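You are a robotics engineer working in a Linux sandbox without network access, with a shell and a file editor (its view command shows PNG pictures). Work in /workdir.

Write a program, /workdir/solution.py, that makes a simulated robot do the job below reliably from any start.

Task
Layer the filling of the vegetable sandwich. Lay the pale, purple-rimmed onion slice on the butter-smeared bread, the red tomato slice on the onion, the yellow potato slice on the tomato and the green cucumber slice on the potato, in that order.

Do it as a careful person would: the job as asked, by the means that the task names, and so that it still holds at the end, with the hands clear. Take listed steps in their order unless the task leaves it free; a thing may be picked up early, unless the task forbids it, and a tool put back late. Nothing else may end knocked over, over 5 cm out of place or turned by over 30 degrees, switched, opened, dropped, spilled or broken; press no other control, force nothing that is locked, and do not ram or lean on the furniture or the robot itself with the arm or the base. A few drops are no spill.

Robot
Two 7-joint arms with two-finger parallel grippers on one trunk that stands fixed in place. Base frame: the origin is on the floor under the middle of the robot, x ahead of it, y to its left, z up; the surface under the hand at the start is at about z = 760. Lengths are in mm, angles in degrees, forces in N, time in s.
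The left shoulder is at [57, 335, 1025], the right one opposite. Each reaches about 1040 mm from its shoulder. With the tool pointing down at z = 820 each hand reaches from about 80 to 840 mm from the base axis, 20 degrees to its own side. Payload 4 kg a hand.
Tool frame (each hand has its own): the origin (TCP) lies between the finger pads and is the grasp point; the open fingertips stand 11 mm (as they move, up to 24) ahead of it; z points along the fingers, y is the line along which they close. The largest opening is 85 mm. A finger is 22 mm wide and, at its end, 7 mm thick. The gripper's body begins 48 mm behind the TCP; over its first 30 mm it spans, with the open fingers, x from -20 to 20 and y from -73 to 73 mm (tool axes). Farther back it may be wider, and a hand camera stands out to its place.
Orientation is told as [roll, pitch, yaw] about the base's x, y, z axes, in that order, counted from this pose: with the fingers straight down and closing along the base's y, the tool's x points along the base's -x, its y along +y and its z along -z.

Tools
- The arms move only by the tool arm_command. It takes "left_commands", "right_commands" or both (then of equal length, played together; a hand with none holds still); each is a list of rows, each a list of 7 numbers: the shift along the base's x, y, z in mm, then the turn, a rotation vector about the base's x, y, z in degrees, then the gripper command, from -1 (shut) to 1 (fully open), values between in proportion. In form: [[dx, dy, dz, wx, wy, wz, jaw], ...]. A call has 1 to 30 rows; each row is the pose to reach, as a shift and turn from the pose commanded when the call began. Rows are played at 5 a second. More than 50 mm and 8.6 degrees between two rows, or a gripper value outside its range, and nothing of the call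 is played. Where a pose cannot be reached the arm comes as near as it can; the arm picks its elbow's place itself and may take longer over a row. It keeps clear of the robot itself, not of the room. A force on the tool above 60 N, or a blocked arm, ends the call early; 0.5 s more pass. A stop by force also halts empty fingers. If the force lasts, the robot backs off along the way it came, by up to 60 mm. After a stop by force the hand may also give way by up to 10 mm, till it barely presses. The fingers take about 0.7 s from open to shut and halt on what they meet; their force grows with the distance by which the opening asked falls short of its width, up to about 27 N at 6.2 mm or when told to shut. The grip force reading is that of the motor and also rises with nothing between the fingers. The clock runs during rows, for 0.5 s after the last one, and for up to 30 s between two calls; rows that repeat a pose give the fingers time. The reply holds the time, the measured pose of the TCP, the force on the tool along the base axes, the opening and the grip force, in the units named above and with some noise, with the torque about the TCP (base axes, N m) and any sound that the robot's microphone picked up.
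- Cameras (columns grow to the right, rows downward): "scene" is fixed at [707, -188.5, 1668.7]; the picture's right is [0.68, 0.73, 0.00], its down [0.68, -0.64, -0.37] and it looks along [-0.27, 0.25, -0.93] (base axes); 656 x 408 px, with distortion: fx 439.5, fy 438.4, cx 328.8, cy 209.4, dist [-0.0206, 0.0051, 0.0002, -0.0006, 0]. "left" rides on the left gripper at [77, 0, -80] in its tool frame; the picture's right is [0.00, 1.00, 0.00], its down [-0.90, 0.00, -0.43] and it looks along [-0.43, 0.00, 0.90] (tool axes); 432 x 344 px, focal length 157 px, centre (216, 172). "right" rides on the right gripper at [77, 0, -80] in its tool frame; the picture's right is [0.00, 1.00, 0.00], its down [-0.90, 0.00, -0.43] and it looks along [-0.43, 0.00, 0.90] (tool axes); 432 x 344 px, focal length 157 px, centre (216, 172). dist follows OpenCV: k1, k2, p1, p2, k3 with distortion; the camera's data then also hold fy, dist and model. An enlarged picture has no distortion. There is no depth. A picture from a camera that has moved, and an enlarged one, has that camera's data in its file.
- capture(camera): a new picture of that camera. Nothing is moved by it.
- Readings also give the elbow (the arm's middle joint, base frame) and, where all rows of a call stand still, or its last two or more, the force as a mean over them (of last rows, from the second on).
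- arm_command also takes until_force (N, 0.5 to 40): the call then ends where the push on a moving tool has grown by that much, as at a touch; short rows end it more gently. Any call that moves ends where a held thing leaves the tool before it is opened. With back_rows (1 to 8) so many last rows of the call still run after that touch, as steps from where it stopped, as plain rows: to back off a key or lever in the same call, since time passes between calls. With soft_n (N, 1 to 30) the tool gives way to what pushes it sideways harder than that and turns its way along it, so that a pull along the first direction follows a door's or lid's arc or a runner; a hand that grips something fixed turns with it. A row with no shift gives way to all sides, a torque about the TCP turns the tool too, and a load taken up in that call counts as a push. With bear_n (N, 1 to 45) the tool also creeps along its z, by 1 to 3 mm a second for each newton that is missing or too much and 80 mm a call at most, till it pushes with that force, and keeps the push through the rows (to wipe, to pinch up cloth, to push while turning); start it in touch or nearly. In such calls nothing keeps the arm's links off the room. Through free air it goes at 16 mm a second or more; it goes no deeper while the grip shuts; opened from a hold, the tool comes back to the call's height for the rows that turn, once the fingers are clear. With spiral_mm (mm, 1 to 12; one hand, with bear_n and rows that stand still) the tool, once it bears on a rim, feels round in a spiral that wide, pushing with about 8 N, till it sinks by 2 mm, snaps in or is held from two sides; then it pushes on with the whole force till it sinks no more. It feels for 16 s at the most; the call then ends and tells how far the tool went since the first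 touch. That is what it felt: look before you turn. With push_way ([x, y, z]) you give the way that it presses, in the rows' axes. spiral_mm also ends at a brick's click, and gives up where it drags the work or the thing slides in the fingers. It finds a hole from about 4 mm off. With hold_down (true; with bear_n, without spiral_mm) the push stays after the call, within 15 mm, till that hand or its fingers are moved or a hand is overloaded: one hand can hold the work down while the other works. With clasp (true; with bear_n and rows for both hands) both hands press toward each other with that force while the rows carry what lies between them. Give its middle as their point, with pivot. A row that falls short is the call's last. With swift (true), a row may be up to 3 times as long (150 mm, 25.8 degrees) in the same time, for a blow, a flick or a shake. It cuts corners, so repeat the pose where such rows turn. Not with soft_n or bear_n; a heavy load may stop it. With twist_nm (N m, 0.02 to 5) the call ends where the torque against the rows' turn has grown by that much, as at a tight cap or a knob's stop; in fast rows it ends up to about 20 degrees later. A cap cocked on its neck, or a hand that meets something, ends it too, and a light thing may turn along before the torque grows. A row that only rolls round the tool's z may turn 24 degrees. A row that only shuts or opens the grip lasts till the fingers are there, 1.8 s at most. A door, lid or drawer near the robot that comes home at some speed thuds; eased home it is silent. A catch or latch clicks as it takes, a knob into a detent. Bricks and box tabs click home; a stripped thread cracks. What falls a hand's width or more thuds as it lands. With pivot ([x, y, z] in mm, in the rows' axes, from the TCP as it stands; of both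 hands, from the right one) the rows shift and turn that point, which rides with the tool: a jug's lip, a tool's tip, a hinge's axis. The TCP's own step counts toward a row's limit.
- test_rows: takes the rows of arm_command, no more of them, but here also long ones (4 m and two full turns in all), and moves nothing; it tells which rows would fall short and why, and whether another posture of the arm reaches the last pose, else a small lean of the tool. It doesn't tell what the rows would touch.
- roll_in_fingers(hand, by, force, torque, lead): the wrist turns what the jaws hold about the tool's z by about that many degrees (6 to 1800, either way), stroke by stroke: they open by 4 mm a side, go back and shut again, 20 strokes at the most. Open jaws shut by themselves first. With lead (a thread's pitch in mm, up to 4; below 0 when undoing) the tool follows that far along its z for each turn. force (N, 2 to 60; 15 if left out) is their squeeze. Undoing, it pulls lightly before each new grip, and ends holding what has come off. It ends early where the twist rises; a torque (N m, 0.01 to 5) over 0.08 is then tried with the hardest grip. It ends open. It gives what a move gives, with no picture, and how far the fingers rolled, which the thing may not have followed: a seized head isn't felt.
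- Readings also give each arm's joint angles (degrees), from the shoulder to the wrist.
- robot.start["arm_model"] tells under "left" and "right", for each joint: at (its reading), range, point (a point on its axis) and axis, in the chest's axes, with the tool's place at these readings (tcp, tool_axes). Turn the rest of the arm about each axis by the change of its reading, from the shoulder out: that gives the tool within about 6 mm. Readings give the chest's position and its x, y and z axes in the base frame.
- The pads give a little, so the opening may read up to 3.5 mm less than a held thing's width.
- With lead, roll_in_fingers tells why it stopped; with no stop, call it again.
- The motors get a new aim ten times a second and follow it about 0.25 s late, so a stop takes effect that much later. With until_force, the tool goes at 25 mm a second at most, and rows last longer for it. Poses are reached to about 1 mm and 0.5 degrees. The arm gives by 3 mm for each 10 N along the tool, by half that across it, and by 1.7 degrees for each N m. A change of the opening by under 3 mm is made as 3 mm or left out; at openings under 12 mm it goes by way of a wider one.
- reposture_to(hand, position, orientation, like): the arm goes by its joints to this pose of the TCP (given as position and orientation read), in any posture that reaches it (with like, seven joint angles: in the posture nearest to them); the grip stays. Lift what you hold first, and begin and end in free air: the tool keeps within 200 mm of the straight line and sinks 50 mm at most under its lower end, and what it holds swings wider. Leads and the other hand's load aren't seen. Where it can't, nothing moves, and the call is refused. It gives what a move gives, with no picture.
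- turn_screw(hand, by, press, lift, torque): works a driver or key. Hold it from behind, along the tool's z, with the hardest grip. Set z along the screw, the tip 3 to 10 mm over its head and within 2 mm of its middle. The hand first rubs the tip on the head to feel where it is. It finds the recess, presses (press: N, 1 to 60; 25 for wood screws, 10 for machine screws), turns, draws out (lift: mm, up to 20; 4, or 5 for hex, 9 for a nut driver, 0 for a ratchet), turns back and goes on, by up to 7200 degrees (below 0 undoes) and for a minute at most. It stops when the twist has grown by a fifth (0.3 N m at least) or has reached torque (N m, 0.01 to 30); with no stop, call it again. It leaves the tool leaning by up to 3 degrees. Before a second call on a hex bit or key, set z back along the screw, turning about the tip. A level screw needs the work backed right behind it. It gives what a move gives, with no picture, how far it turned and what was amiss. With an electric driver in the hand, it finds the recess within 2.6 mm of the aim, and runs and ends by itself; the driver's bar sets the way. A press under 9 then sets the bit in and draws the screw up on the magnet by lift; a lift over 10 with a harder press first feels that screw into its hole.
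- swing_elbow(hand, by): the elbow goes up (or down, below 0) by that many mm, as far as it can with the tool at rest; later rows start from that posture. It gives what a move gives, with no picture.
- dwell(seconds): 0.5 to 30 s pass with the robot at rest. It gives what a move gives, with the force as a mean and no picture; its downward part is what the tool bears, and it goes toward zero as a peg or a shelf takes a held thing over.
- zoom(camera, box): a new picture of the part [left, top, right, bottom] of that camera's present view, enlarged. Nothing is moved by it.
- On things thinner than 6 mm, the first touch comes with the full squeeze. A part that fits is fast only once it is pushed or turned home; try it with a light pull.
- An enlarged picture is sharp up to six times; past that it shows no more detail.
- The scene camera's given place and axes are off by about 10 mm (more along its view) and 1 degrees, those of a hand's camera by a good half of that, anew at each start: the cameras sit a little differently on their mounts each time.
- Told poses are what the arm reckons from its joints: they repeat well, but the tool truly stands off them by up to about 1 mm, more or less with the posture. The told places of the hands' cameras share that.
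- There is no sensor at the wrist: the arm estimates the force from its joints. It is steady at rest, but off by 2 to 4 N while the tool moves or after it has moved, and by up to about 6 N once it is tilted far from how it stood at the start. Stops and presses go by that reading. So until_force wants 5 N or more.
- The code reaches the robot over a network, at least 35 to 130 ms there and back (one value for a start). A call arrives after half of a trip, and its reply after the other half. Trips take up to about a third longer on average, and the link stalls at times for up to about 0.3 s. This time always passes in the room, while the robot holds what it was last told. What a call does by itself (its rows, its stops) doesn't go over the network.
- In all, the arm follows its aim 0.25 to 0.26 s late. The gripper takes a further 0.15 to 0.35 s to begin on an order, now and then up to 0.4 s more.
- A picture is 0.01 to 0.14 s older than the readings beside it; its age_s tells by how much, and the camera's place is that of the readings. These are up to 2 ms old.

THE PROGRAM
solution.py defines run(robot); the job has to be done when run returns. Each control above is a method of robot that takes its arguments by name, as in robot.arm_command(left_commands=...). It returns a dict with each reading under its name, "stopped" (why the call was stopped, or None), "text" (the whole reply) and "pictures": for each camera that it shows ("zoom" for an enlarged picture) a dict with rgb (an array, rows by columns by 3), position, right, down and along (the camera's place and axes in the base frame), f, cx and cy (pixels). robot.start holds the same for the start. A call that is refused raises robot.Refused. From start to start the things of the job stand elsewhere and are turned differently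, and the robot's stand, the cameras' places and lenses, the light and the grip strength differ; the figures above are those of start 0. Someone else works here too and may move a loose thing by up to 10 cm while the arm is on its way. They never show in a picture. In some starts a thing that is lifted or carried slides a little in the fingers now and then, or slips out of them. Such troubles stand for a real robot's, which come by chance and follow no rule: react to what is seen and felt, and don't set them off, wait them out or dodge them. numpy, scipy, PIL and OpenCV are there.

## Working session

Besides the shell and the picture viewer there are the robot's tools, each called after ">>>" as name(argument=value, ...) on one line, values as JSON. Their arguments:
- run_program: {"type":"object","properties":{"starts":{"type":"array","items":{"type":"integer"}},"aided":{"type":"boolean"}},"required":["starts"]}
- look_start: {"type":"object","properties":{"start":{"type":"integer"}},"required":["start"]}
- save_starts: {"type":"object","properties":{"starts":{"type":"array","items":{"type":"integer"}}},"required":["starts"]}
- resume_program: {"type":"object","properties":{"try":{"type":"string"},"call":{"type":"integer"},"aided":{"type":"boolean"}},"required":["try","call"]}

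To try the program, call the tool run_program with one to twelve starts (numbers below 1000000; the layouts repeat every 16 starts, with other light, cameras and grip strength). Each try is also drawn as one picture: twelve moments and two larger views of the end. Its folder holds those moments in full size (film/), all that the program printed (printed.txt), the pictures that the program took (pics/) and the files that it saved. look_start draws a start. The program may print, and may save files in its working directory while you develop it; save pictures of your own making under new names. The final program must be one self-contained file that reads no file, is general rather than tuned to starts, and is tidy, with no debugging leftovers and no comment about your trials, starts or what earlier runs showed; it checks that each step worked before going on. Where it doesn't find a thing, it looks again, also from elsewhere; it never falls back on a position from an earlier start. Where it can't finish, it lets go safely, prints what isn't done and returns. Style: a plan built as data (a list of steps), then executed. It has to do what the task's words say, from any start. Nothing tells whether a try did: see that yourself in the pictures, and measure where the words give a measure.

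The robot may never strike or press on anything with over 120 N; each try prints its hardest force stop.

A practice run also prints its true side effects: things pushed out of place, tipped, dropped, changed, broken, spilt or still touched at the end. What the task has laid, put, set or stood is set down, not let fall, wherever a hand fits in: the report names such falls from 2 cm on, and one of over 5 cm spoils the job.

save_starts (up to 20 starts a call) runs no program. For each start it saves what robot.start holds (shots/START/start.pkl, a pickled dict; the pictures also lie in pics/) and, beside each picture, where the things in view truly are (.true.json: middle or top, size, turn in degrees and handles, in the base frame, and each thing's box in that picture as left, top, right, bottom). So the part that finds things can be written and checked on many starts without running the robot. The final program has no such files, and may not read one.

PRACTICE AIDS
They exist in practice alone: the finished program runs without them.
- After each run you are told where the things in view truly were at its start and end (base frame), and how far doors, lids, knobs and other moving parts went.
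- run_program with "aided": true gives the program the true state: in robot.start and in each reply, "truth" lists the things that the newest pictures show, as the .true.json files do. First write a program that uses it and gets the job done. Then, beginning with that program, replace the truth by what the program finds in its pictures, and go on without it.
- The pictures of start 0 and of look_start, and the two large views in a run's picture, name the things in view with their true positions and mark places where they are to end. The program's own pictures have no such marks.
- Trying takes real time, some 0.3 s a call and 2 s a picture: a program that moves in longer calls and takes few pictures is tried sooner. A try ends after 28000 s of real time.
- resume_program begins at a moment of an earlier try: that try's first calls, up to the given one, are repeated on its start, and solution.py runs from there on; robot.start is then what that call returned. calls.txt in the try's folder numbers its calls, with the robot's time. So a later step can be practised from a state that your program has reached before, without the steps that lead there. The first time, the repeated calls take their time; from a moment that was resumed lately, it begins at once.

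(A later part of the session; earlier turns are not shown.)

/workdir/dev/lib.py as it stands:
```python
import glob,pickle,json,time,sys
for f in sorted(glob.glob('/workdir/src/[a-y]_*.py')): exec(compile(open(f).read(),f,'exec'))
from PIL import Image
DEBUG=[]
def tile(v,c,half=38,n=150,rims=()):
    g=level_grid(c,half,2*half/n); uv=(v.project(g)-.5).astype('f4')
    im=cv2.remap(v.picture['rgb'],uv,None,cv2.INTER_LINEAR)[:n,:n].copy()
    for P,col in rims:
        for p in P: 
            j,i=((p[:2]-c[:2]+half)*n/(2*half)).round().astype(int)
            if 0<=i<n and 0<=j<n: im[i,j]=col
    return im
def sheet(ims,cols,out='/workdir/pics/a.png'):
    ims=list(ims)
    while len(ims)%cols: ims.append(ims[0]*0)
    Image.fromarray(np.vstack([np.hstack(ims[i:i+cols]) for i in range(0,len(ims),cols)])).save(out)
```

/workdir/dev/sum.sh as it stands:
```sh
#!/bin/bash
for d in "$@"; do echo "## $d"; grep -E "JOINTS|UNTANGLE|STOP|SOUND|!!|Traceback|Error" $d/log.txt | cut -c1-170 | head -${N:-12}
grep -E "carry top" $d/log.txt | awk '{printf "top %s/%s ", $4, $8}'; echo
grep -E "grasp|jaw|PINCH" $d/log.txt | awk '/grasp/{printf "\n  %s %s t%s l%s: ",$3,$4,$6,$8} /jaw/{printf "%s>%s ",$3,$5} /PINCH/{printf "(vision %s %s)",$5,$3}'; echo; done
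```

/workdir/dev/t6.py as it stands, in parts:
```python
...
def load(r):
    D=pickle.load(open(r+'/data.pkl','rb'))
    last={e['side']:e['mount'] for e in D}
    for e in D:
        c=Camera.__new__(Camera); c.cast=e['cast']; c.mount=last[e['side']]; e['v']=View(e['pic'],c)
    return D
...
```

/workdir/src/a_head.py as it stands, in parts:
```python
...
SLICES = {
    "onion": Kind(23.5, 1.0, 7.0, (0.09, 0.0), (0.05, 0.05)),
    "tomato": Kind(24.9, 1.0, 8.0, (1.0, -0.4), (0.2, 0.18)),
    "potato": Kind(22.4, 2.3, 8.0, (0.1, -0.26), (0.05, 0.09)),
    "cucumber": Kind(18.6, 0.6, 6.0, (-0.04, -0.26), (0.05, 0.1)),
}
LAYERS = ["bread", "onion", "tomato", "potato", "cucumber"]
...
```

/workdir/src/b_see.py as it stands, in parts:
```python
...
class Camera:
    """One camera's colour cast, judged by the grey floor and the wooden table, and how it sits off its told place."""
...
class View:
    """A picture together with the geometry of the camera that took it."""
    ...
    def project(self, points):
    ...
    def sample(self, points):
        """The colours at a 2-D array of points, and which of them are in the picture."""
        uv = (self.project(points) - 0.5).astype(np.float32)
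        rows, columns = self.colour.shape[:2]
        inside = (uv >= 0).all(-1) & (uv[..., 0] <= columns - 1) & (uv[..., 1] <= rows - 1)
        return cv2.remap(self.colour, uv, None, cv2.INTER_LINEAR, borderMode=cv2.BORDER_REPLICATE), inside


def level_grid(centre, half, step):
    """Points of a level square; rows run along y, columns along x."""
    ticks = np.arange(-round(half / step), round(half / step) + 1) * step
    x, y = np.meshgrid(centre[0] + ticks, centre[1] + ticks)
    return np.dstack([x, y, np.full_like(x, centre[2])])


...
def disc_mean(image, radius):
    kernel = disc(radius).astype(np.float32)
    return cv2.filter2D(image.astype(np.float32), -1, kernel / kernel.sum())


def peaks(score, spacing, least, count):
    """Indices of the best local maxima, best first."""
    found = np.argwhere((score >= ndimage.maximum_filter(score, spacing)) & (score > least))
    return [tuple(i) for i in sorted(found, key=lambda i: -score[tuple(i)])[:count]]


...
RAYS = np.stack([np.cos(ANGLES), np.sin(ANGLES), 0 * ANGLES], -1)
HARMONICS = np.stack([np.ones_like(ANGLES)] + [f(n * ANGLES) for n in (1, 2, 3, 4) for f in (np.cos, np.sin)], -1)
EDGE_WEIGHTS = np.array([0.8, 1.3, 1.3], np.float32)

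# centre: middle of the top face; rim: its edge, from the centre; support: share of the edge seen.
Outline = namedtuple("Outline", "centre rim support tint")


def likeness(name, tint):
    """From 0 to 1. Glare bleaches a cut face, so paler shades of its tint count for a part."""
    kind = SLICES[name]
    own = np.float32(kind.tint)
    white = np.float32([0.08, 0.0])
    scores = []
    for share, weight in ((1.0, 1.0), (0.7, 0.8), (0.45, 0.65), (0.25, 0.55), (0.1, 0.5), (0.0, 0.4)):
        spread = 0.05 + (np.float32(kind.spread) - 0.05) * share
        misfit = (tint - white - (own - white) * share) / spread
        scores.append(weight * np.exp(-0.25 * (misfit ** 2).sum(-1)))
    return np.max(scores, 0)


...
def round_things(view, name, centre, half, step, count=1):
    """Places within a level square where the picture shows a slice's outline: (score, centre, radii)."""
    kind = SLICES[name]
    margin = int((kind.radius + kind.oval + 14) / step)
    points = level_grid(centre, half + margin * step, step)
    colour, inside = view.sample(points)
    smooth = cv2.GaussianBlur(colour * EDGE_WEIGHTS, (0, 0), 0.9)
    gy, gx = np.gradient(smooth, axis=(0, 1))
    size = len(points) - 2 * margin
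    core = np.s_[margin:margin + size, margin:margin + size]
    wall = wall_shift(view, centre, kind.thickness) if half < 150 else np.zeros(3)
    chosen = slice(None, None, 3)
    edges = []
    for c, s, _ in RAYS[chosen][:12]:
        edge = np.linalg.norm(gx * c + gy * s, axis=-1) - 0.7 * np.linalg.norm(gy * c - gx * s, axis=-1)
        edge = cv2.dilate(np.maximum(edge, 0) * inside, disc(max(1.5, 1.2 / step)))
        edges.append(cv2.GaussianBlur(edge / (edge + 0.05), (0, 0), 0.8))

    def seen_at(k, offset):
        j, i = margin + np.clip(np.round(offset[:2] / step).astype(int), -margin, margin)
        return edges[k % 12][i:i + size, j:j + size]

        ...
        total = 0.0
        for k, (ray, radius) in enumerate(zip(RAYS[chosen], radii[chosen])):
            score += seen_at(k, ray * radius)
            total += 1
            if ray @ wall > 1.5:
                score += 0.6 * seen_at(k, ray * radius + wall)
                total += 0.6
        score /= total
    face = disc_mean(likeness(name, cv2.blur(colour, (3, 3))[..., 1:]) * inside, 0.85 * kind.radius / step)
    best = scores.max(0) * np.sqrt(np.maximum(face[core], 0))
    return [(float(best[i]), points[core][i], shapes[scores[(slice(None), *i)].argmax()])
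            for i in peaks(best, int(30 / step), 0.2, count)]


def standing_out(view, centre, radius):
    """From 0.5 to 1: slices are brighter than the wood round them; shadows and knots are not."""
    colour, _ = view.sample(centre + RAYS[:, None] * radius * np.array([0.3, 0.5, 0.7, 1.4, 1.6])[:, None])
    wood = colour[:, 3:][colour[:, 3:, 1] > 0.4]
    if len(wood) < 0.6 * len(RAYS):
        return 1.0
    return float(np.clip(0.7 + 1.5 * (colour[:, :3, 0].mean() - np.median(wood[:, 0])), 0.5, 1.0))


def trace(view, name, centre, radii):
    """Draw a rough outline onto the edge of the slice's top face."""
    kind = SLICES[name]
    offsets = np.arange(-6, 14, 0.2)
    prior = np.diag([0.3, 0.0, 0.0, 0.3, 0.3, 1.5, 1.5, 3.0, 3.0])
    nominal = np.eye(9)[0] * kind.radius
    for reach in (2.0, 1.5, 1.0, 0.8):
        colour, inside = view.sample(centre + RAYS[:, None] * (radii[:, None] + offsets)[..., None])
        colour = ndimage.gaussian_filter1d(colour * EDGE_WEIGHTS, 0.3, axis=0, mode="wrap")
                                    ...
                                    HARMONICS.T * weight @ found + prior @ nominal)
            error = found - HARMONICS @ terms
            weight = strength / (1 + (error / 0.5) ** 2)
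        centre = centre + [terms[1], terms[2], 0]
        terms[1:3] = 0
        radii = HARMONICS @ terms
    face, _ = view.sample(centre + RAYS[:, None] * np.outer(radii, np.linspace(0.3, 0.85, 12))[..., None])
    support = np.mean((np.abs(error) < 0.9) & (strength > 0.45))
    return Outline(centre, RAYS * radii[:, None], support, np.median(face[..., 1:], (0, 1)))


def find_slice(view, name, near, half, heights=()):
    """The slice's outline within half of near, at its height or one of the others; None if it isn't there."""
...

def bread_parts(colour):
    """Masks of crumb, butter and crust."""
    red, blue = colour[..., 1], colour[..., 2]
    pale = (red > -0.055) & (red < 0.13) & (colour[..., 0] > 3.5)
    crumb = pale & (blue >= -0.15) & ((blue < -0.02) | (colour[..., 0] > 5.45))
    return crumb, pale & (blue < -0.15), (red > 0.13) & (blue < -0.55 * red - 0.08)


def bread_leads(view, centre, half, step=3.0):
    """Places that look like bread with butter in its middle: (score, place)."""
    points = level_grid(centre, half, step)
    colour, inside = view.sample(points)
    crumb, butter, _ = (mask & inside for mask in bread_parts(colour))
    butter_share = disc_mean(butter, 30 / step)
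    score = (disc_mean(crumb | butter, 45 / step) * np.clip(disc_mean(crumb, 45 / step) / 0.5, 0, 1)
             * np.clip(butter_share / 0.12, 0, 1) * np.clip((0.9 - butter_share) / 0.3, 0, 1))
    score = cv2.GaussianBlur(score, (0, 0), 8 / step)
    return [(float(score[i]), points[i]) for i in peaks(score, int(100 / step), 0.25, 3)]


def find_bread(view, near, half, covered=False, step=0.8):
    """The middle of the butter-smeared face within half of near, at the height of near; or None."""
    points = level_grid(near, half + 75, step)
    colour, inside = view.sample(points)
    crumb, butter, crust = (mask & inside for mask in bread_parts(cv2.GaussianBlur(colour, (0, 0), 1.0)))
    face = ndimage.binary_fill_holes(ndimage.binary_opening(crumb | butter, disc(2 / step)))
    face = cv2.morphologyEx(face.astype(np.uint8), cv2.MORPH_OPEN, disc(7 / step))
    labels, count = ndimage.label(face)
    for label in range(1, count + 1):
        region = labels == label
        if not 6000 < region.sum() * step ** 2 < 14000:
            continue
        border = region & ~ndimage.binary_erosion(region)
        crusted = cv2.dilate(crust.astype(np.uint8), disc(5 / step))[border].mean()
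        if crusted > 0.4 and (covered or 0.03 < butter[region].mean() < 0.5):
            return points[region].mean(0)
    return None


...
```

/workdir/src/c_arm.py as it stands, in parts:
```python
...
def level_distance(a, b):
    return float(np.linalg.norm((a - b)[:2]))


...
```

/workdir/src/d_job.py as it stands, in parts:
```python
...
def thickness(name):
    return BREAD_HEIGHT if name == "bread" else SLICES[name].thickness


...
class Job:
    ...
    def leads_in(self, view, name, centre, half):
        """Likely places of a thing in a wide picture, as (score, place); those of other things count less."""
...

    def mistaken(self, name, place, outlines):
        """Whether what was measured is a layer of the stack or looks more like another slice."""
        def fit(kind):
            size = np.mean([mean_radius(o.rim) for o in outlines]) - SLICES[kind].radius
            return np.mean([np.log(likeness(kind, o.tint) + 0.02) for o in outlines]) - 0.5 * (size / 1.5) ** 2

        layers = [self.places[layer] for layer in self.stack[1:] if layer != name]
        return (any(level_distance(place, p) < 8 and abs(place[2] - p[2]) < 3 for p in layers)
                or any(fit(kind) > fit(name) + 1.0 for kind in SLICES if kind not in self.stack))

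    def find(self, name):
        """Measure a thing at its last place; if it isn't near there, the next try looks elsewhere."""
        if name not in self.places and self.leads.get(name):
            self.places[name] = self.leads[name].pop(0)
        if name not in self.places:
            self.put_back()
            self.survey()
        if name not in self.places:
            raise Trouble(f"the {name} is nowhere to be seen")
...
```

```bash
cd /workdir && cat dev/t6.py | head -30; cat dev/t15.py; for s in 300 301 302 303 304 305 306 307 308 309 310 311; do stat -c '%y %n' runs/018_start$s/log.txt runs/018_start$s/calls.txt; done
```

```text
exec(open('/workdir/dev/lib.py').read())
def load(r):
    D=pickle.load(open(r+'/data.pkl','rb'))
    last={e['side']:e['mount'] for e in D}
    for e in D:
        c=Camera.__new__(Camera); c.cast=e['cast']; c.mount=last[e['side']]; e['v']=View(e['pic'],c)
    return D
def top(e,n):
    t=e['truth'][n]; return np.array([*t['centre'][:2],t['top_z'] if 'top_z' in t else t['foot_top_z'][1]],float)
if __name__=='__main__':
    r=sys.argv[1]; D=load(r); s=int(r.split('start')[1]); st=pickle.load(open(f'shots/{s}/start.pkl','rb'))
    V=[View(st['pictures'][h],next(e['v'].camera for e in D if e['side']==h)) for h in ('left','right')]
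    W=[e['v'] for e in D if not e['args']]
    ims=[]
    for k in (2,3,5,9):
        m=HeightMap(V+W[:k],760.)
        im=cv2.applyColorMap(np.clip(m.heights*1.18,0,255).astype('u1'),cv2.COLORMAP_TURBO)[...,::-1].copy()
        ims.append(cv2.resize(im[60:340,80:310],None,fx=1.5,fy=1.5,interpolation=0))
    for v in W[:4]: ims.append(cv2.resize(v.picture['rgb'],(ims[0].shape[1],ims[0].shape[0])))
    sheet(ims,4)
__name__='x'; exec(open('/workdir/dev/t6.py').read())
class J(Job):
    def __init__(s): s.places={}
for r in sorted(glob.glob(sys.argv[1])):
    D=load(r); t=next(e['t'] for e in D if e['side']=='scene'); V=[]
    for e in D:
        if e['t']<=t and (not e['args'] or e['args'][0] in ('start','scene')):
            c=Camera.__new__(Camera); c.cast=e['cast']; c.mount=np.zeros(6); V.append(View(e['pic'],c))
    e=next(e for e in D if e['side']=='scene'); j=J(); out=[]
    for n in LAYERS:
        found=[l for v in V for l in j.leads_in(v,n,np.array([600.,0,760+thickness(n)]),750)]
        sc=sorted([(f[0]+sum(s for s,p in found if level_distance(p,f[1])<50),f[1]) for f in found],key=lambda f:-f[0]); X=top(e,n)
        j.places[n]=sc[0][1]
        out.append('%s %.1f/%.1f'%(n[:3],max([s for s,p in sc if level_distance(p,X)<45],default=0),max([s for s,p in sc if level_distance(p,X)>70],default=0)))
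    print(r,*out)
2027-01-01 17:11:48.268628966 +0000 runs/018_start300/log.txt
1970-01-01 00:00:00.000000000 +0000 runs/018_start300/calls.txt
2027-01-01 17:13:41.496633742 +0000 runs/018_start301/log.txt
1970-01-01 00:00:00.000000000 +0000 runs/018_start301/calls.txt
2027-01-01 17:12:18.008630221 +0000 runs/018_start302/log.txt
1970-01-01 00:00:00.000000000 +0000 runs/018_start302/calls.txt
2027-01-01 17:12:08.112629803 +0000 runs/018_start303/log.txt
1970-01-01 00:00:00.000000000 +0000 runs/018_start303/calls.txt
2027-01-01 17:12:03.540629611 +0000 runs/018_start304/log.txt
1970-01-01 00:00:00.000000000 +0000 runs/018_start304/calls.txt
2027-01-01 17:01:53.540603882 +0000 runs/018_start305/log.txt
1970-01-01 00:00:00.000000000 +0000 runs/018_start305/calls.txt
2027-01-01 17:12:23.992630473 +0000 runs/018_start306/log.txt
1970-01-01 00:00:00.000000000 +0000 runs/018_start306/calls.txt
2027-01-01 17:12:42.912631271 +0000 runs/018_start307/log.txt
1970-01-01 00:00:00.000000000 +0000 runs/018_start307/calls.txt
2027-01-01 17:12:07.116629761 +0000 runs/018_start308/log.txt
1970-01-01 00:00:00.000000000 +0000 runs/018_start308/calls.txt
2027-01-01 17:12:35.384630954 +0000 runs/018_start309/log.txt
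1970-01-01 00:00:00.000000000 +0000 runs/018_start309/calls.txt
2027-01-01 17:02:12.640604687 +0000 runs/018_start310/log.txt
1970-01-01 00:00:00.000000000 +0000 runs/018_start310/calls.txt
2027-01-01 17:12:24.620630500 +0000 runs/018_start311/log.txt
1970-01-01 00:00:00.000000000 +0000 runs/018_start311/calls.txt
```

```bash
cd /workdir && python3 - <<'E'
import re
s=open('src/b_see.py').read()
s=s.replace("return [(float(best[i]), points[core][i], shapes","return [(float(best[i]), points[core][i].copy(), shapes")
s=s.replace("return [(float(score[i]), points[i]) for i in peaks(score, int(100 / step), 0.25, 3)]","return [(float(score[i]), points[i].copy()) for i in peaks(score, int(100 / step), 0.25, 3)]")
s=s.replace("""        uv = (self.project(points) - 0.5).astype(np.float32)
""","""        strips = np.array_split(points, 1 + points.size // 100000)
        uv = np.concatenate([(self.project(strip) - 0.5).astype(np.float32) for strip in strips])
""")
s=s.replace("""    scores = []
    for share, weight in""","""    best = 0.0
    for share, weight in""").replace("""        scores.append(weight * np.exp(-0.25 * (misfit ** 2).sum(-1)))
    return np.max(scores, 0)""","""        best = np.maximum(best, weight * np.exp(-0.25 * (misfit ** 2).sum(-1)))
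    return best""")
open('src/b_see.py','w').write(s)
E
python3 dev/t16.py runs/018_start305
```

```text
imports 94
views 118
map 141 0.31187987327575684
bread 141 0.4 s [453. -75. 792.]
onion 246 4.7 s [723. -92. 767.]
tomato 246 4.7 s [670.  99. 768.]
potato 246 4.3 s [382. 134. 768.]
cucumber 246 4.4 s [472.  44. 766.]
map 24 views 246 0.9617514610290527
```

```bash
cd /workdir && python3 - <<'E'
s=open('src/b_see.py').read()
s=s.replace("""    smooth = cv2.GaussianBlur(colour * EDGE_WEIGHTS, (0, 0), 0.9)
    gy, gx = np.gradient(smooth, axis=(0, 1))
""","""    face = disc_mean(likeness(name, cv2.blur(colour, (3, 3))[..., 1:]) * inside, 0.85 * kind.radius / step)
    gy, gx = np.gradient(cv2.GaussianBlur(colour * EDGE_WEIGHTS, (0, 0), 0.9), axis=(0, 1))
""")
s=s.replace("""    face = disc_mean(likeness(name, cv2.blur(colour, (3, 3))[..., 1:]) * inside, 0.85 * kind.radius / step)
    best =""","""    best =""")
s=s.replace("for c, s, _ in RAYS[chosen][:12]:","for c, s, _ in RAYS[chosen][:12].tolist():")
open('src/b_see.py','w').write(s)
E
python3 dev/t16.py runs/018_start305; python3 -c "import numpy;print(numpy.__version__)"; python3 - <<'E'
import resource
def rss(): return resource.getrusage(resource.RUSAGE_SELF).ru_maxrss//1024
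import numpy; print(rss())
import cv2; print(rss(), cv2.getNumThreads())
from scipy import ndimage; print(rss())
from scipy.spatial.transform import Rotation; print(rss())
from scipy.optimize import least_squares; print(rss())
E
```

```text
imports 94
views 119
map 142 0.30022287368774414
bread 142 0.4 s [453. -75. 792.]
onion 200 3.2 s [723. -92. 767.]
tomato 200 3.1 s [670.  99. 768.]
potato 200 3.1 s [382. 134. 768.]
cucumber 200 3.1 s [472.  44. 766.]
map 24 views 203 0.8915855884552002
2.3.5
27
42 2
74
78
90
```

```bash
cd /workdir && head -12 runs/018_start301/log.txt | cut -c1-330; cat > dev/t17.py <<'E'
__name__='x'; exec(open('/workdir/dev/t6.py').read())
D=load('runs/018_start301'); ims=[]
for e in D:
    if 246<e['t']<261 and e['args'] or e['t']<32 and e['side']!='left':
        ims.append(tile(e['v'],np.array([516,-223,768.]),60,240))
for e in D:
    if e['t']<32 and e['side']!='right' or 334<=e['t']<341 and e['args']: ims.append(tile(e['v'],np.array([705,168,768.]),60,240))
sheet(ims,4)
E
python3 dev/t17.py; grep -h "leads" runs/018_*/log.txt | sed 's/None, //g' | cut -c1-220
```

```text
   0.0 == survey try 0
  29.2  leads {'bread': ([492.0, -51.0], None, 2), 'onion': ([739.0, -414.0], None, 2), 'tomato': ([800.0, -51.0], None, 2), 'potato': ([521.0, -227.0], None, 2), 'cucumber': ([664.0, 7.0], None, 2)}
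  29.2 == check bread try 0
  53.3  sight right bread [504.7, -78.6, 792.0] err None cam z 1093.0 lean 0.0
  73.9    mount 7 [0.94, 0.29, -5.23, 0.26, 0.65, 0.18] [510.3, -81.5, 791.9] miss 0.17
  73.9    mount 7 [0.91, 0.28, -5.34, 0.24, 0.66, 0.18] [510.4, -81.9, 792.0] miss 0.17
  73.9    mount 7 [0.91, 0.3, -5.34, 0.24, 0.66, 0.18] [510.5, -82.4, 792.0] miss 0.17
  73.9  measure bread ([510.5, -82.4, 792.0], 'err', None, 'grad', [0.0, 0.0], False)
  73.9 == pick onion try 0
  80.7  sight right onion [742.3, -417.4, 767.0] err None cam z 1074.0 lean 0.0
  87.3  measure onion ([742.2, -417.4, 766.3], 'err', None, 'grad', [0.0, 0.0], [45.6, 49.3])
  87.3  grasp right onion turn 110 lean 0 tilt 0
  29.7  leads {'bread': ([447.0, -39.0], 2), 'onion': ([798.0, 13.0], 2), 'tomato': ([380.0, 152.0], 2), 'potato': ([571.0, 103.0], 2), 'cucumber': ([459.0, 147.0], 2)}
  29.2  leads {'bread': ([492.0, -51.0], 2), 'onion': ([739.0, -414.0], 2), 'tomato': ([800.0, -51.0], 2), 'potato': ([521.0, -227.0], 2), 'cucumber': ([664.0, 7.0], 2)}
 293.4  leads {'bread': ([510.0, -82.0], 0), 'onion': ([511.0, -83.0], 0), 'tomato': ([512.0, -82.0], 0), 'cucumber': ([646.0, 11.0], 2), 'potato': ([695.0, 169.0], 2)}
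  30.1  leads {'bread': ([465.0, -36.0], 2), 'onion': ([690.0, -337.0], 2), 'tomato': ([589.0, 220.0], 2), 'potato': ([681.0, 97.0], 2), 'cucumber': ([618.0, -88.0], 2)}
  30.2  leads {'bread': ([402.0, 6.0], 2), 'onion': ([710.0, -18.0], 2), 'tomato': ([503.0, 284.0], 2), 'potato': ([536.0, 42.0], 2), 'cucumber': ([684.0, -163.0], 2)}
  30.0  leads {'bread': ([456.0, -42.0], 2), 'onion': ([714.0, 29.0], 2), 'tomato': ([591.0, 123.0], 2), 'potato': ([422.0, 114.0], 2), 'cucumber': ([798.0, -24.0], 2)}
  30.6  leads {'bread': ([456.0, -27.0], 2), 'onion': ([673.0, -103.0], 2), 'tomato': ([404.0, 176.0], 2), 'potato': ([527.0, 180.0], 2), 'cucumber': ([690.0, -9.0], 2)}
  30.2  leads {'bread': ([507.0, -33.0], 2), 'onion': ([613.0, -352.0], 2), 'tomato': ([730.0, 273.0], 2), 'potato': ([453.0, 103.0], 2), 'cucumber': ([822.0, -7.0], 2)}
  29.6  leads {'bread': ([456.0, -39.0], 2), 'onion': ([697.0, -224.0], 2), 'tomato': ([699.0, 24.0], 2), 'potato': ([468.0, 81.0], 2), 'cucumber': ([530.0, 161.0], 2)}
  30.3  leads {'bread': ([462.0, 24.0], 2), 'onion': ([585.0, -218.0], 2), 'tomato': ([747.0, 37.0], 2), 'potato': ([681.0, 332.0], 2), 'cucumber': ([598.0, -101.0], 2)}
  30.2  leads {'bread': ([588.0, -342.0], 1), 'onion': ([642.0, -629.0], 2), 'tomato': ([787.0, -381.0], 2), 'potato': ([703.0, -396.0], 2), 'cucumber': ([739.0, -614.0], 2)}
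```

View /workdir/pics/a.png

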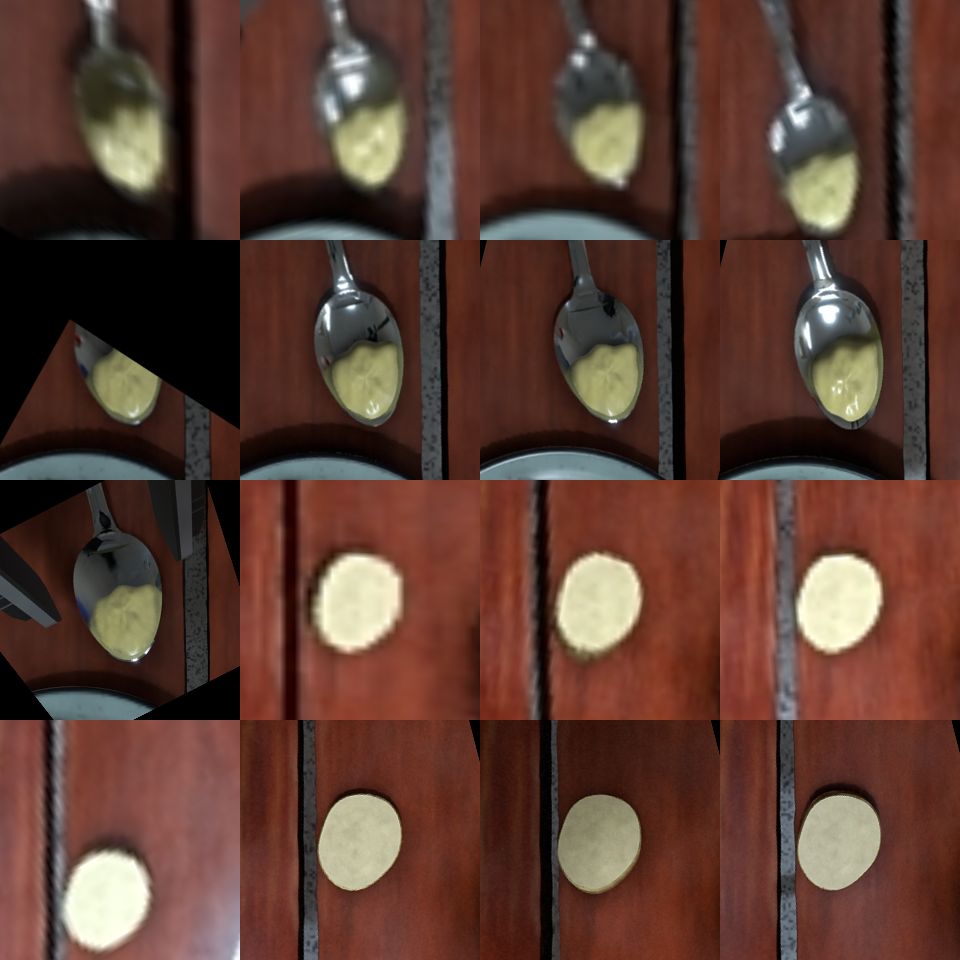

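```bash
cd /workdir && cat > dev/t18.py <<'E'
__name__='x'; exec(open('/workdir/dev/t6.py').read())
import re
def lop(v,o):
    f,_=v.sample(o.centre+o.rim[:,None]*np.linspace(.45,.85,10)[:,None])
    m=f.mean(1); h=np.linalg.lstsq(HARMONICS[:,:3],m,rcond=None)[0]
    return np.hypot(h[1],h[2])
R={n:[] for n in SLICES}
for r in sorted(glob.glob('runs/01[678]_*/data.pkl')):
    r=r[:-9]; D=load(r); L=open(r+'/log.txt').read().splitlines(); t0=0
    for l in L:
        m=re.match(r'\s*([\d.]+)\s+sight \w+ (\w+) ',l)
        if m: t0=float(m[1])
        m=re.match(r'\s*([\d.]+)\s+measure (\w+) \((\[.*?\])',l)
        if m and m[2]!='bread':
            c=np.array(eval(m[3]))
            for e in D:
                if t0-.06<=e['t']<=float(m[1])+.06 and e['args']:
                    o=find_slice(e['v'],m[2],c,8)
                    R[m[2]].append((r[5:],e['t'],c[2],*( (o.support,*lop(e['v'],o)) if o else (0,0,0,0))))
pickle.dump(R,open('/tmp/R.pkl','wb'))
for n,v in R.items():
    A=np.array([x[2:] for x in v]); ok=A[:,1]>0
    print(n,len(A),'missed',[(x[0],x[1]) for x in v if not x[3]])
    for k,nm in ((1,'support'),(2,'light'),(3,'red'),(4,'blue')):
        print('  ',nm,np.round(np.percentile(A[ok,k],[0,1,5,50,95,99,100]),3))
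print([np.round(x[1:],3).tolist() for x in R['potato'] if x[0]=='018_start301' and x[1]<260])
E
time python3 dev/t18.py
```

```text
onion 240 missed []
   support [0.861 0.88  0.972 1.    1.    1.    1.   ]
   light [0.    0.004 0.007 0.015 0.122 0.194 0.229]
   red [0.    0.001 0.002 0.004 0.008 0.012 0.014]
   blue [0.001 0.001 0.001 0.002 0.008 0.011 0.013]
tomato 184 missed []
   support [0.958 0.958 0.986 1.    1.    1.    1.   ]
   light [0.002 0.002 0.007 0.045 0.315 0.503 0.538]
   red [0.011 0.013 0.016 0.029 0.229 0.38  0.383]
   blue [0.001 0.008 0.018 0.052 0.1   0.166 0.172]
potato 173 missed [('018_start301', 249.5)]
   support [0.764 0.793 0.917 1.    1.    1.    1.   ]
   light [0.003 0.005 0.008 0.023 0.15  0.24  0.525]
   red [0.    0.    0.001 0.002 0.008 0.012 0.033]
   blue [0.001 0.002 0.002 0.007 0.015 0.023 0.237]
cucumber 156 missed []
   support [0.819 0.833 0.889 1.    1.    1.    1.   ]
   light [0.001 0.002 0.005 0.018 0.13  0.158 0.172]
   red [0.    0.    0.001 0.002 0.008 0.069 0.085]
   blue [0.    0.001 0.002 0.007 0.022 0.097 0.116]
[[249.5, 770.3, 0.0, 0.0, 0.0, 0.0], [252.1, 770.3, 0.764, 0.525, 0.033, 0.237], [254.9, 770.3, 0.889, 0.352, 0.012, 0.029]]
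real	0m21.106s
user	0m20.050s
sys	0m0.640s
```

```bash
cd /workdir && python3 - <<'E'
s=open('src/b_see.py').read()
s=s.replace('''# centre: middle of the top face; rim: its edge, from the centre; support: share of the edge seen.
Outline = namedtuple("Outline", "centre rim support tint")
''','''# centre: middle of the top face; rim: its edge, from the centre; support: share of the edge seen.
Outline = namedtuple("Outline", "centre rim support tint lopsided")
''')
old=s[s.index("def standing_out"):s.index("def trace")]
new='''def lopsidedness(face):
    """How much brighter one side of a face is than its mean; the face is sampled along RAYS."""
    return float(np.linalg.norm(face[..., 0].mean(1) @ RAYS) * 2 / len(RAYS))


def standing_out(view, centre, radius):
    """Up to 1: slices are evenly bright, and brighter than the wood round them; shadows and spoons are not."""
    colour, _ = view.sample(centre + RAYS[:, None] * radius * np.array([0.3, 0.5, 0.7, 1.4, 1.6])[:, None])
    face, around = colour[:, :3], colour[:, 3:]
    evenness = np.clip(1.15 - 1.5 * lopsidedness(face), 0.6, 1.0)
    wood = around[around[..., 1] > 0.4]
    if len(wood) < 0.6 * len(RAYS):
        return float(evenness)
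    return float(evenness * np.clip(0.7 + 1.5 * (face[..., 0].mean() - np.median(wood[:, 0])), 0.5, 1.0))


'''
s=s.replace(old,new)
s=s.replace("support, np.median(face[..., 1:], (0, 1)))","support, np.median(face[..., 1:], (0, 1)), lopsidedness(face))")
open('src/b_see.py','w').write(s)
E
cat > dev/t15.py <<'E'
__name__='x'; exec(open('/workdir/dev/t6.py').read())
import re
class J(Job):
    def __init__(s): s.places={}
for r in sorted(glob.glob(sys.argv[1]+'/data.pkl')):
    r=r[:-9]; D=load(r); t=next(e['t'] for e in D if e['side']=='scene'); V=[]
    X={}
    for l in open(r+'/log.txt'):
        m=re.match(r'\s*([\d.]+)\s+measure (\w+) \((\[.*?\])',l)
        if m and (m[2]=='bread' or eval(m[3])[2]<780): X[m[2]]=np.array(eval(m[3]))
    for e in D:
        if e['t']<=t and (not e['args'] or e['args'][0] in ('start','scene')):
            c=Camera.__new__(Camera); c.cast=e['cast']; c.mount=np.zeros(6); V.append(View(e['pic'],c))
    j=J(); out=[]
    for n in LAYERS:
        found=[l for v in V for l in j.leads_in(v,n,np.array([600.,0,760+thickness(n)]),750)]
        sc=sorted([(f[0]+sum(s for s,p in found if level_distance(p,f[1])<50),f[1]) for f in found],key=lambda f:-f[0])
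        j.places[n]=sc[0][1]; w=next(((s,p) for s,p in sc if level_distance(p,X[n])>70),(0,[0,0]))
        out.append('%s %.1f/%.1f'%(n[:3],max([s for s,p in sc if level_distance(p,X[n])<45],default=0),w[0]))
    print(r[5:],*out,flush=True)
E
(python3 dev/t15.py 'runs/018_*' > /tmp/a.txt & python3 dev/t15.py 'runs/017_*' > /tmp/b.txt; wait); cat /tmp/a.txt /tmp/b.txt
```

```text
018_start300 bre 7.4/3.5 oni 3.8/1.5 tom 4.5/1.5 pot 5.8/3.6 cuc 5.9/1.2
018_start301 bre 5.9/2.4 oni 4.4/1.6 tom 5.1/2.0 pot 4.9/3.1 cuc 5.9/2.3
018_start302 bre 7.3/3.2 oni 6.0/1.5 tom 3.3/1.8 pot 5.7/3.6 cuc 5.7/1.9
018_start303 bre 6.9/3.3 oni 5.0/1.5 tom 4.0/1.2 pot 6.3/2.8 cuc 5.9/2.8
018_start304 bre 5.4/2.5 oni 6.0/1.4 tom 4.7/1.8 pot 6.4/3.4 cuc 4.7/1.4
018_start306 bre 6.5/2.9 oni 6.0/1.1 tom 4.0/1.8 pot 5.8/3.4 cuc 6.0/1.9
018_start307 bre 7.0/2.7 oni 5.1/1.1 tom 4.2/1.4 pot 6.1/4.2 cuc 4.3/1.8
018_start308 bre 7.5/3.4 oni 6.1/2.0 tom 4.1/2.0 pot 5.0/3.5 cuc 6.0/2.2
018_start309 bre 6.6/2.6 oni 5.1/2.6 tom 4.5/2.7 pot 4.5/3.6 cuc 5.6/1.7
018_start311 bre 6.3/1.3 oni 4.9/1.8 tom 3.4/1.9 pot 4.1/3.6 cuc 5.0/1.4
017_start213 bre 6.4/2.3 oni 6.1/1.6 tom 4.5/1.9 pot 4.4/3.3 cuc 5.8/1.7
017_start214 bre 6.4/3.0 oni 5.9/1.9 tom 3.6/1.8 pot 6.5/3.7 cuc 5.8/2.2
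017_start215 bre 6.3/1.5 oni 4.3/1.9 tom 3.6/1.3 pot 4.2/3.3 cuc 4.9/1.3
017_start216 bre 7.3/4.5 oni 4.4/1.9 tom 4.5/1.9 pot 5.9/3.4 cuc 5.0/2.2
017_start217 bre 6.3/2.4 oni 5.3/1.6 tom 4.1/1.4 pot 5.8/3.0 cuc 5.1/1.4
017_start218 bre 6.8/3.1 oni 6.1/1.6 tom 5.1/3.1 pot 5.7/3.5 cuc 6.8/2.3
017_start219 bre 7.2/2.3 oni 6.1/1.7 tom 4.9/2.0 pot 5.7/3.5 cuc 5.2/1.9
017_start220 bre 6.4/3.1 oni 4.8/1.5 tom 4.7/1.3 pot 5.8/3.6 cuc 5.8/1.8
```

```bash
cd /workdir && for d in runs/018_start30[0234678] runs/018_start309 runs/018_start311; do echo -n "$d "; grep -E "measure" $d/log.txt | awk '!s[$3]++{printf "%s %s%s%s ",$3,$4,$5,$6}'; echo; done; dev/sum.sh runs/018_start30[0-46-9] runs/018_start311 | cut -c1-150
cat > dev/t17.py <<'E'
__name__='x'; exec(open('/workdir/dev/t6.py').read())
D=load('runs/018_start303'); e=next(e for e in D if e['args'] and e['args'][-1]==95); v=e['v']; c=np.array([412,17,792.])
ims=[tile(v,c,90,400,[([find_bread(v,e['args'][0][0],20)+r*2 for r in RAYS],(255,0,0)),([c+r*2 for r in RAYS],(0,0,255))])]
col,_=v.sample(level_grid(c,90,.45)); ims.append((np.dstack(bread_parts(cv2.GaussianBlur(col,(0,0),1.8)))*255).astype('u1')[:400,:400])
sheet(ims,2)
E
python3 dev/t17.py
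```

```text
runs/018_start300 bread ([459.2,-33.4,791.5], onion ([803.3,6.4,767.3], tomato ([380.5,164.4,767.5], potato ([570.3,100.5,768.0], cucumber ([460.2,145.6,766.5], 
runs/018_start302 bread ([460.3,-32.7,791.8], onion ([693.6,-333.0,767.3], tomato ([590.2,214.1,768.8], potato ([685.6,93.0,768.0], cucumber ([625.8,-86.0,766.5], 
runs/018_start303 bread ([404.2,20.8,791.8], onion ([710.7,-18.2,767.2], tomato ([504.3,281.8,770.2], potato ([535.0,46.5,768.5], cucumber ([680.7,-152.5,765.7], 
runs/018_start304 bread ([460.0,-32.5,792.2], onion ([714.9,33.9,768.1], tomato ([594.2,127.9,770.1], potato ([423.9,117.8,768.6], cucumber ([795.8,-17.9,766.7], 
runs/018_start306 bread ([460.3,-32.0,791.8], onion ([666.0,-105.2,767.2], tomato ([402.0,172.4,768.6], potato ([537.8,186.9,769.5], cucumber ([682.6,-10.4,767.0], 
runs/018_start307 bread ([511.2,-32.1,791.5], onion ([609.8,-349.6,766.0], tomato ([721.1,275.1,769.4], potato ([458.0,100.3,768.6], cucumber ([816.0,-3.1,766.5], 
runs/018_start308 bread ([460.2,-32.1,791.7], onion ([687.6,-211.3,767.1], tomato ([691.1,31.9,767.7], potato ([453.9,84.7,768.0], cucumber ([528.6,152.1,766.6], 
runs/018_start309 bread ([459.7,17.1,792.5], onion ([591.3,-216.6,768.1], tomato ([736.6,48.6,768.9], potato ([672.3,337.5,769.1], cucumber ([594.6,-91.6,766.9], 
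runs/018_start311 bread ([585.6,-347.7,791.7], onion ([652.1,-625.9,767.3], tomato ([793.0,-383.6,768.8], potato ([711.7,-398.2,767.9], cucumber ([747.8,-611.0,766.6], 
## runs/018_start300
top 835.5/834.5] top 839.8/839.8] top 847.8/847.8] top 855.7/855.7] 

  left onion t50 l32: 46.6>0.33 (vision 46.1 True)
  left tomato t50 l0: 46.4>1.03 (vision 47.9 True)
  left potato t90 l0: 38.7>0.93 (vision 40.2 True)
  left cucumber t-30 l0: 35.4>0.77 (vision 35.4 True)
## runs/018_start301
 260.3 !! the potato has moved
 268.5 !! the potato does not show from enough sides
 276.9 !! the potato is not where it was expected
top 833.1/833.1] top 842.0/842.0] top 849.5/849.5] top 857.0/857.0] 

  right onion t110 l0: 45.2>0.71 (vision 45.7 True)
  right tomato t10 l15: 47.0>0.67 (vision 47.0 True)
  right potato t50 l0: 
  left potato t-50 l0: 39.5>0.72 (vision 40.0 True)
  left cucumber t-40 l0: 35.0>0.76 (vision 35.0 True)
## runs/018_start302
top 840.6/832.8] top 839.9/839.9] top 848.9/848.9] top 856.3/856.3] 

  right onion t70 l0: 47.4>0.81 (vision 47.4 True)
  left tomato t-50 l0: 47.3>0.60 (vision 46.8 True)
  left potato t-10 l0: 40.7>0.75 (vision 41.7 True)
  right cucumber t-40 l0: 35.6>0.64 (vision 35.6 True)
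## runs/018_start303
top 833.4/833.4] top 840.0/840.0] top 849.7/849.7] top 854.6/854.6] 

  right onion t-50 l3: 45.4>1.04 (vision 45.4 True)
  left tomato t-50 l0: 49.4>0.47 (vision 48.9 True)
  left potato t40 l0: 42.6>0.73 (vision 44.1 True)
  right cucumber t-40 l0: 37.6>1.07 (vision 38.1 True)
## runs/018_start304
top 833.5/833.5] top 841.2/841.2] top 849.2/849.2] top 858.3/858.3] 

  left onion t-10 l2: 45.2>0.81 (vision 45.7 True)
  left tomato t50 l0: 46.6>0.92 (vision 46.6 True)
  left potato t-10 l0: 39.7>0.53 (vision 40.2 True)
  left cucumber t0 l19: 35.1>0.81 (vision 35.6 True)
## runs/018_start306
 238.6    STOP arm_command stopped in row 5 (right hand): the force on the tool changed by as much as was asked; the 
top 832.8/832.8] top 839.4/839.4] top 848.2/848.2] top 856.5/856.5] 

  right onion t-10 l0: 45.6>0.87 (vision 46.1 True)
  right tomato t-30 l0: 47.7>0.54 (vision 47.7 True)
  left potato t0 l0: 39.4>0.58 (vision 39.9 True)
  left cucumber t0 l0: 35.9>0.30 (vision 35.4 True)
## runs/018_start307
top 840.9/833.5] top 839.8/839.8] top 846.7/846.7] top 858.0/858.0] 

  right onion t0 l0: 45.5>0.67 (vision 46.0 True)
  left tomato t30 l0: 50.5>0.83 (vision 49.5 True)
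  left potato t-50 l0: 47.4>0.38 (vision 48.4 True)
  left cucumber t0 l21: 36.8>0.60 (vision 36.3 True)
## runs/018_start308
top 832.9/832.9] top 840.7/840.7] top 849.2/849.2] top 856.0/856.0] 

  right onion t80 l0: 45.5>0.89 (vision 45.0 True)
  right tomato t30 l3: 48.3>0.38 (vision 47.8 True)
  right potato t40 l0: 42.5>0.23 41.5>1.04 (vision 42.5 True)
  left cucumber t20 l0: 35.2>0.43 (vision 35.7 True)
## runs/018_start309
top 863.0/833.6] top 842.7/842.7] top 850.1/850.1] top 857.0/857.0] 

  right onion t-30 l0: 45.5>0.72 (vision 46.0 True)
  left tomato t-10 l4: 47.5>0.40 (vision 47.0 True)
  left potato t-70 l0: 40.5>0.65 (vision 41.0 True)
  right cucumber t10 l0: 35.4>0.56 (vision 35.4 True)
## runs/018_start311
top 833.1/833.1] top 850.5/841.3] top 847.5/847.5] top 856.2/856.2] 

  right onion t20 l0: 45.1>0.53 (vision 46.1 True)
  right tomato t20 l4: 46.6>0.58 (vision 47.1 True)
  right potato t-10 l0: 42.1>0.64 (vision 43.1 True)
  right cucumber t10 l5: 36.6>0.84 (vision 37.1 True)
```

View /workdir/pics/a.png

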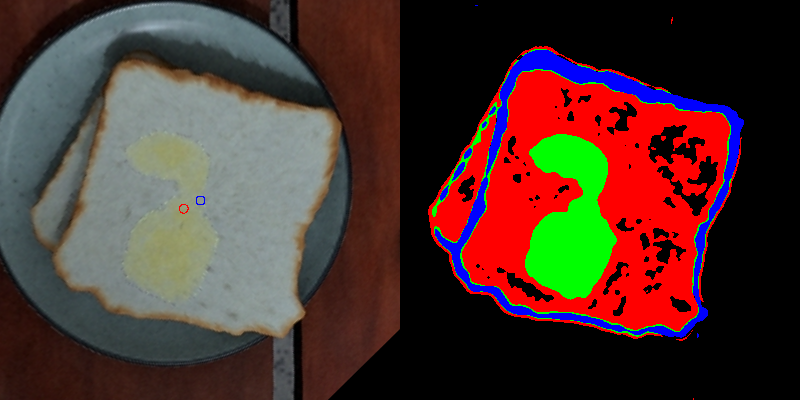

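```bash
cd /workdir && python3 - <<'E'
s=open('src/b_see.py').read()
s=s.replace('''    crumb, butter, crust = (mask & inside for mask in bread_parts(cv2.GaussianBlur(colour, (0, 0), 1.0)))
''','''    colour = cv2.GaussianBlur(colour, (0, 0), 1.0)
    white = inside & (np.linalg.norm(points - near, axis=-1) < 45) & (np.abs(colour[..., 1:] - CRUMB_TINT).max(-1) < 0.09)
    if white.sum() * step ** 2 > 1000:
        colour[..., 1:] += CRUMB_TINT - np.median(colour[white][:, 1:], 0)
    crumb, butter, crust = (mask & inside for mask in bread_parts(colour))
''')
s=s.replace('''def bread_parts(colour):''','''CRUMB_TINT = np.float32([0.03, -0.065])


def bread_parts(colour):''')
open('src/b_see.py','w').write(s)
E
cat > dev/t19.py <<'E'
__name__='x'; exec(open('/workdir/dev/t6.py').read())
TB={}
for s in range(16):
    T=json.load(open(glob.glob(f'shots/{s}/pics/*scene.true.json')[0]))
    T=T if isinstance(T,list) else T['things']
    TB[s]=next(t for t in T if t['name'].startswith('butter-sm'))['centre']
for r in sorted(glob.glob('runs/01[5678]_*/data.pkl')):
    r=r[:-9]; D=load(r); e=next(e for e in D if e['args'] and e['args'][-1]==95); v=e['v']; near=e['args'][0][0]
    P=level_grid(near,45,.8); c,_=v.sample(P); c=c[(np.abs(c[...,1:]-CRUMB_TINT).max(-1)<.09)]
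    b=find_bread(v,near,20); t=np.array(TB[int(r.split('start')[1])%16])
    print(r[5:],np.round(np.median(c,0),3),b is not None and np.round((b-t)[:2],1))
E
ls shots/0 shots/0/pics; python3 dev/t19.py
```

```text
shots/0:
pics
start.pkl

shots/0/pics:
000_left.json
000_left.png
000_left.true.json
000_right.json
000_right.png
000_right.true.json
000_scene.json
000_scene.png
000_scene.true.json
015_start0 [ 5.113  0.009 -0.076] [-1.2  1.8]
015_start11 [ 5.169 -0.01  -0.051] [-2.   1.1]
015_start13 [ 5.399 -0.014 -0.049] [-1.6  1.7]
015_start4 [4.582 0.007 0.006] False
015_start7 [ 5.12   0.019 -0.075] [-0.6  0.9]
015_start9 [ 5.268e+00 -3.000e-03 -5.800e-02] [-2.2  1.7]
016_start112 [ 5.215 -0.006 -0.058] [-2.1  2.2]
016_start113 [ 5.117e+00 -5.000e-03 -5.400e-02] [-1.6  2.7]
016_start114 [ 5.118e+00 -4.000e-03 -6.000e-02] [-1.7  1.6]
016_start115 [ 5.213 -0.    -0.064] [-2.2  1.6]
016_start116 [ 5.262 -0.008 -0.06 ] [-2.   1.7]
016_start125 [ 5.221e+00 -4.000e-03 -5.900e-02] [-1.6  1.2]
016_start126 [ 5.066e+00 -2.000e-03 -5.200e-02] [-1.1  1.5]
016_start127 [ 5.198e+00 -3.000e-03 -6.200e-02] [-1.3  1.5]
017_start213 [ 5.199e+00 -5.000e-03 -5.000e-02] [-1.7  1.1]
017_start214 [ 5.234 -0.007 -0.058] [-1.6  1.4]
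017_start215 [ 5.159e+00 -4.000e-03 -5.700e-02] [0.8 1.8]
017_start216 [ 5.333 -0.007 -0.059] [-1.8  2.2]
017_start217 [ 4.984 -0.005 -0.058] [-2.6  2.8]
017_start218 [ 5.284e+00 -1.000e-03 -5.900e-02] [-1.4  2.6]
017_start219 [ 5.13  -0.011 -0.05 ] [-2.6  1.2]
017_start220 [ 5.221e+00 -3.000e-03 -5.700e-02] [-2.   1.8]
018_start300 [ 5.202 -0.01  -0.061] [-2.5  0.5]
018_start301 [ 5.353e+00  3.000e-03 -7.300e-02] [-1.7  2. ]
018_start302 [ 5.179e+00 -1.000e-03 -6.200e-02] [-1.5  0.8]
018_start303 [ 4.963 -0.015 -0.034] [-1.2  1.2]
018_start304 [ 5.205e+00 -5.000e-03 -7.500e-02] [-1.8  1.4]
018_start306 [ 5.279 -0.006 -0.06 ] [-1.7  1.9]
018_start307 [ 5.337e+00  2.000e-03 -6.500e-02] [-0.9  2.1]
018_start308 [ 5.206 -0.006 -0.055] [-1.6  1.4]
018_start309 [ 5.204 -0.011 -0.057] [-2.   0.8]
018_start311 [ 5.147e+00 -4.000e-03 -6.200e-02] [-0.4  1.5]
```

```bash
cd /workdir && sed -i 's/CRUMB_TINT = np.float32(\[0.03, -0.065\])/CRUMB_TINT = np.float32([0.01, -0.07])/' src/b_see.py && grep -E "sight|leads|!!" runs/015_start4/log.txt | head -4 | cut -c1-200; cat > dev/t19.py <<'E'
__name__='x'; exec(open('/workdir/dev/t6.py').read())
TB={}
for s in range(16):
    T=json.load(open(glob.glob(f'shots/{s}/pics/*scene.true.json')[0]))
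    T=T if isinstance(T,list) else T['things']
    TB[s]=next(t for t in T if t['name'].startswith('butter-sm'))['centre']
E={}
for r in sorted(glob.glob('runs/01[678]_*/data.pkl')):
    r=r[:-9]; D=load(r); e=next(e for e in D if e['args'] and e['args'][-1]==95); v=e['v']; near=e['args'][0][0]; c0=v.colour.copy()
    t=np.array(TB[int(r.split('start')[1])%16])
    for d in [(0,0),(.04,0),(-.04,0),(0,.04),(0,-.04),(.04,.04),(-.04,-.04),(.04,-.04),(-.04,.04)]:
        v.colour=c0+np.float32([0,*d]); b=find_bread(v,near,20)
        E.setdefault(d,[]).append(99 if b is None else level_distance(b,t))
for d,x in E.items(): print(d,np.round(np.sort(x)[[0,len(x)//2,-3,-2,-1]],1))
E
python3 dev/t19.py
```

```text
  14.5  leads {'bread': ([462.0, -24.0], [0.0, 9.0, 0.0], 2), 'onion': ([695.0, -207.0], [6.6, 3.2, 0.0], 2), 'tomato': ([686.0, 33.0], [-6.2, 1.0, 0.0], 2), 'potato': ([459.0, 90.0], [5.2, 5.2, 0.0],
  31.6  sight right bread None err None cam z None lean 0.0
  31.6 !! the bread is not where it was expected
  40.1  sight left bread None err None cam z None lean 0.0
(0, 0) [1.6 2.3 3.  3.2 3.7]
(0.04, 0) [1.6 2.3 3.  3.2 3.7]
(-0.04, 0) [1.6 2.3 3.  3.2 3.7]
(0, 0.04) [1.6 2.4 3.  3.2 3.7]
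(0, -0.04) [1.6 2.3 3.  3.2 3.7]
(0.04, 0.04) [1.6 2.4 3.  3.2 3.7]
(-0.04, -0.04) [1.6 2.3 3.  3.2 3.7]
(0.04, -0.04) [1.6 2.3 3.  3.2 3.7]
(-0.04, 0.04) [1.6 2.4 3.  3.2 3.7]
```

```bash
cd /workdir && python3 - <<'E'
import glob,re,numpy as np
out=[]
for f in sorted(glob.glob('runs/01[5678]_*/log.txt')):
    H=[eval(re.search(r'hold (\[.*?\])',l)[1]) for l in open(f) if '   hold ' in l]
    if len(H)==8: out.append((round(float(np.abs(np.array(H[0::2])-np.array(H[1::2])).max()),1),f[5:-8]))
print(sorted(out)[::-1][:8],len(out))
E
grep -l -i -E "slid|slip|left the|moved" runs/*/printed.txt runs/*/calls.txt | head; grep -h STOP runs/01[5678]*/log.txt | cut -c8-110 | sort | uniq -c; python3 - <<'E'
s=open('/workdir/src/d_job.py').read()
old=s[s.index("    def mistaken"):s.index("    def find(self")]
print(old)
E
```

```text
[(2.0, '015_start7'), (1.9, '018_start311'), (1.8, '016_start114'), (1.7, '016_start125'), (1.6, '017_start219'), (1.6, '015_start0'), (1.4, '018_start306'), (1.2, '018_start304')] 30
runs/002_start0/printed.txt
runs/006_start0/printed.txt
runs/007_start1/printed.txt
runs/007_start2/printed.txt
runs/007_start3/printed.txt
runs/007_start6/printed.txt
runs/010_start13/printed.txt
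runs/012_start11/printed.txt
runs/018_start301/printed.txt
      1    STOP arm_command stopped in row 5 (right hand): the force on the tool changed by as much as was aske
    def mistaken(self, name, place, outlines):
        """Whether what was measured is a layer of the stack or looks more like another slice."""
        def fit(kind):
            size = np.mean([mean_radius(o.rim) for o in outlines]) - SLICES[kind].radius
            return np.mean([np.log(likeness(kind, o.tint) + 0.02) for o in outlines]) - 0.5 * (size / 1.5) ** 2

        layers = [self.places[layer] for layer in self.stack[1:] if layer != name]
        return (any(level_distance(place, p) < 8 and abs(place[2] - p[2]) < 3 for p in layers)
                or any(fit(kind) > fit(name) + 1.0 for kind in SLICES if kind not in self.stack))
```

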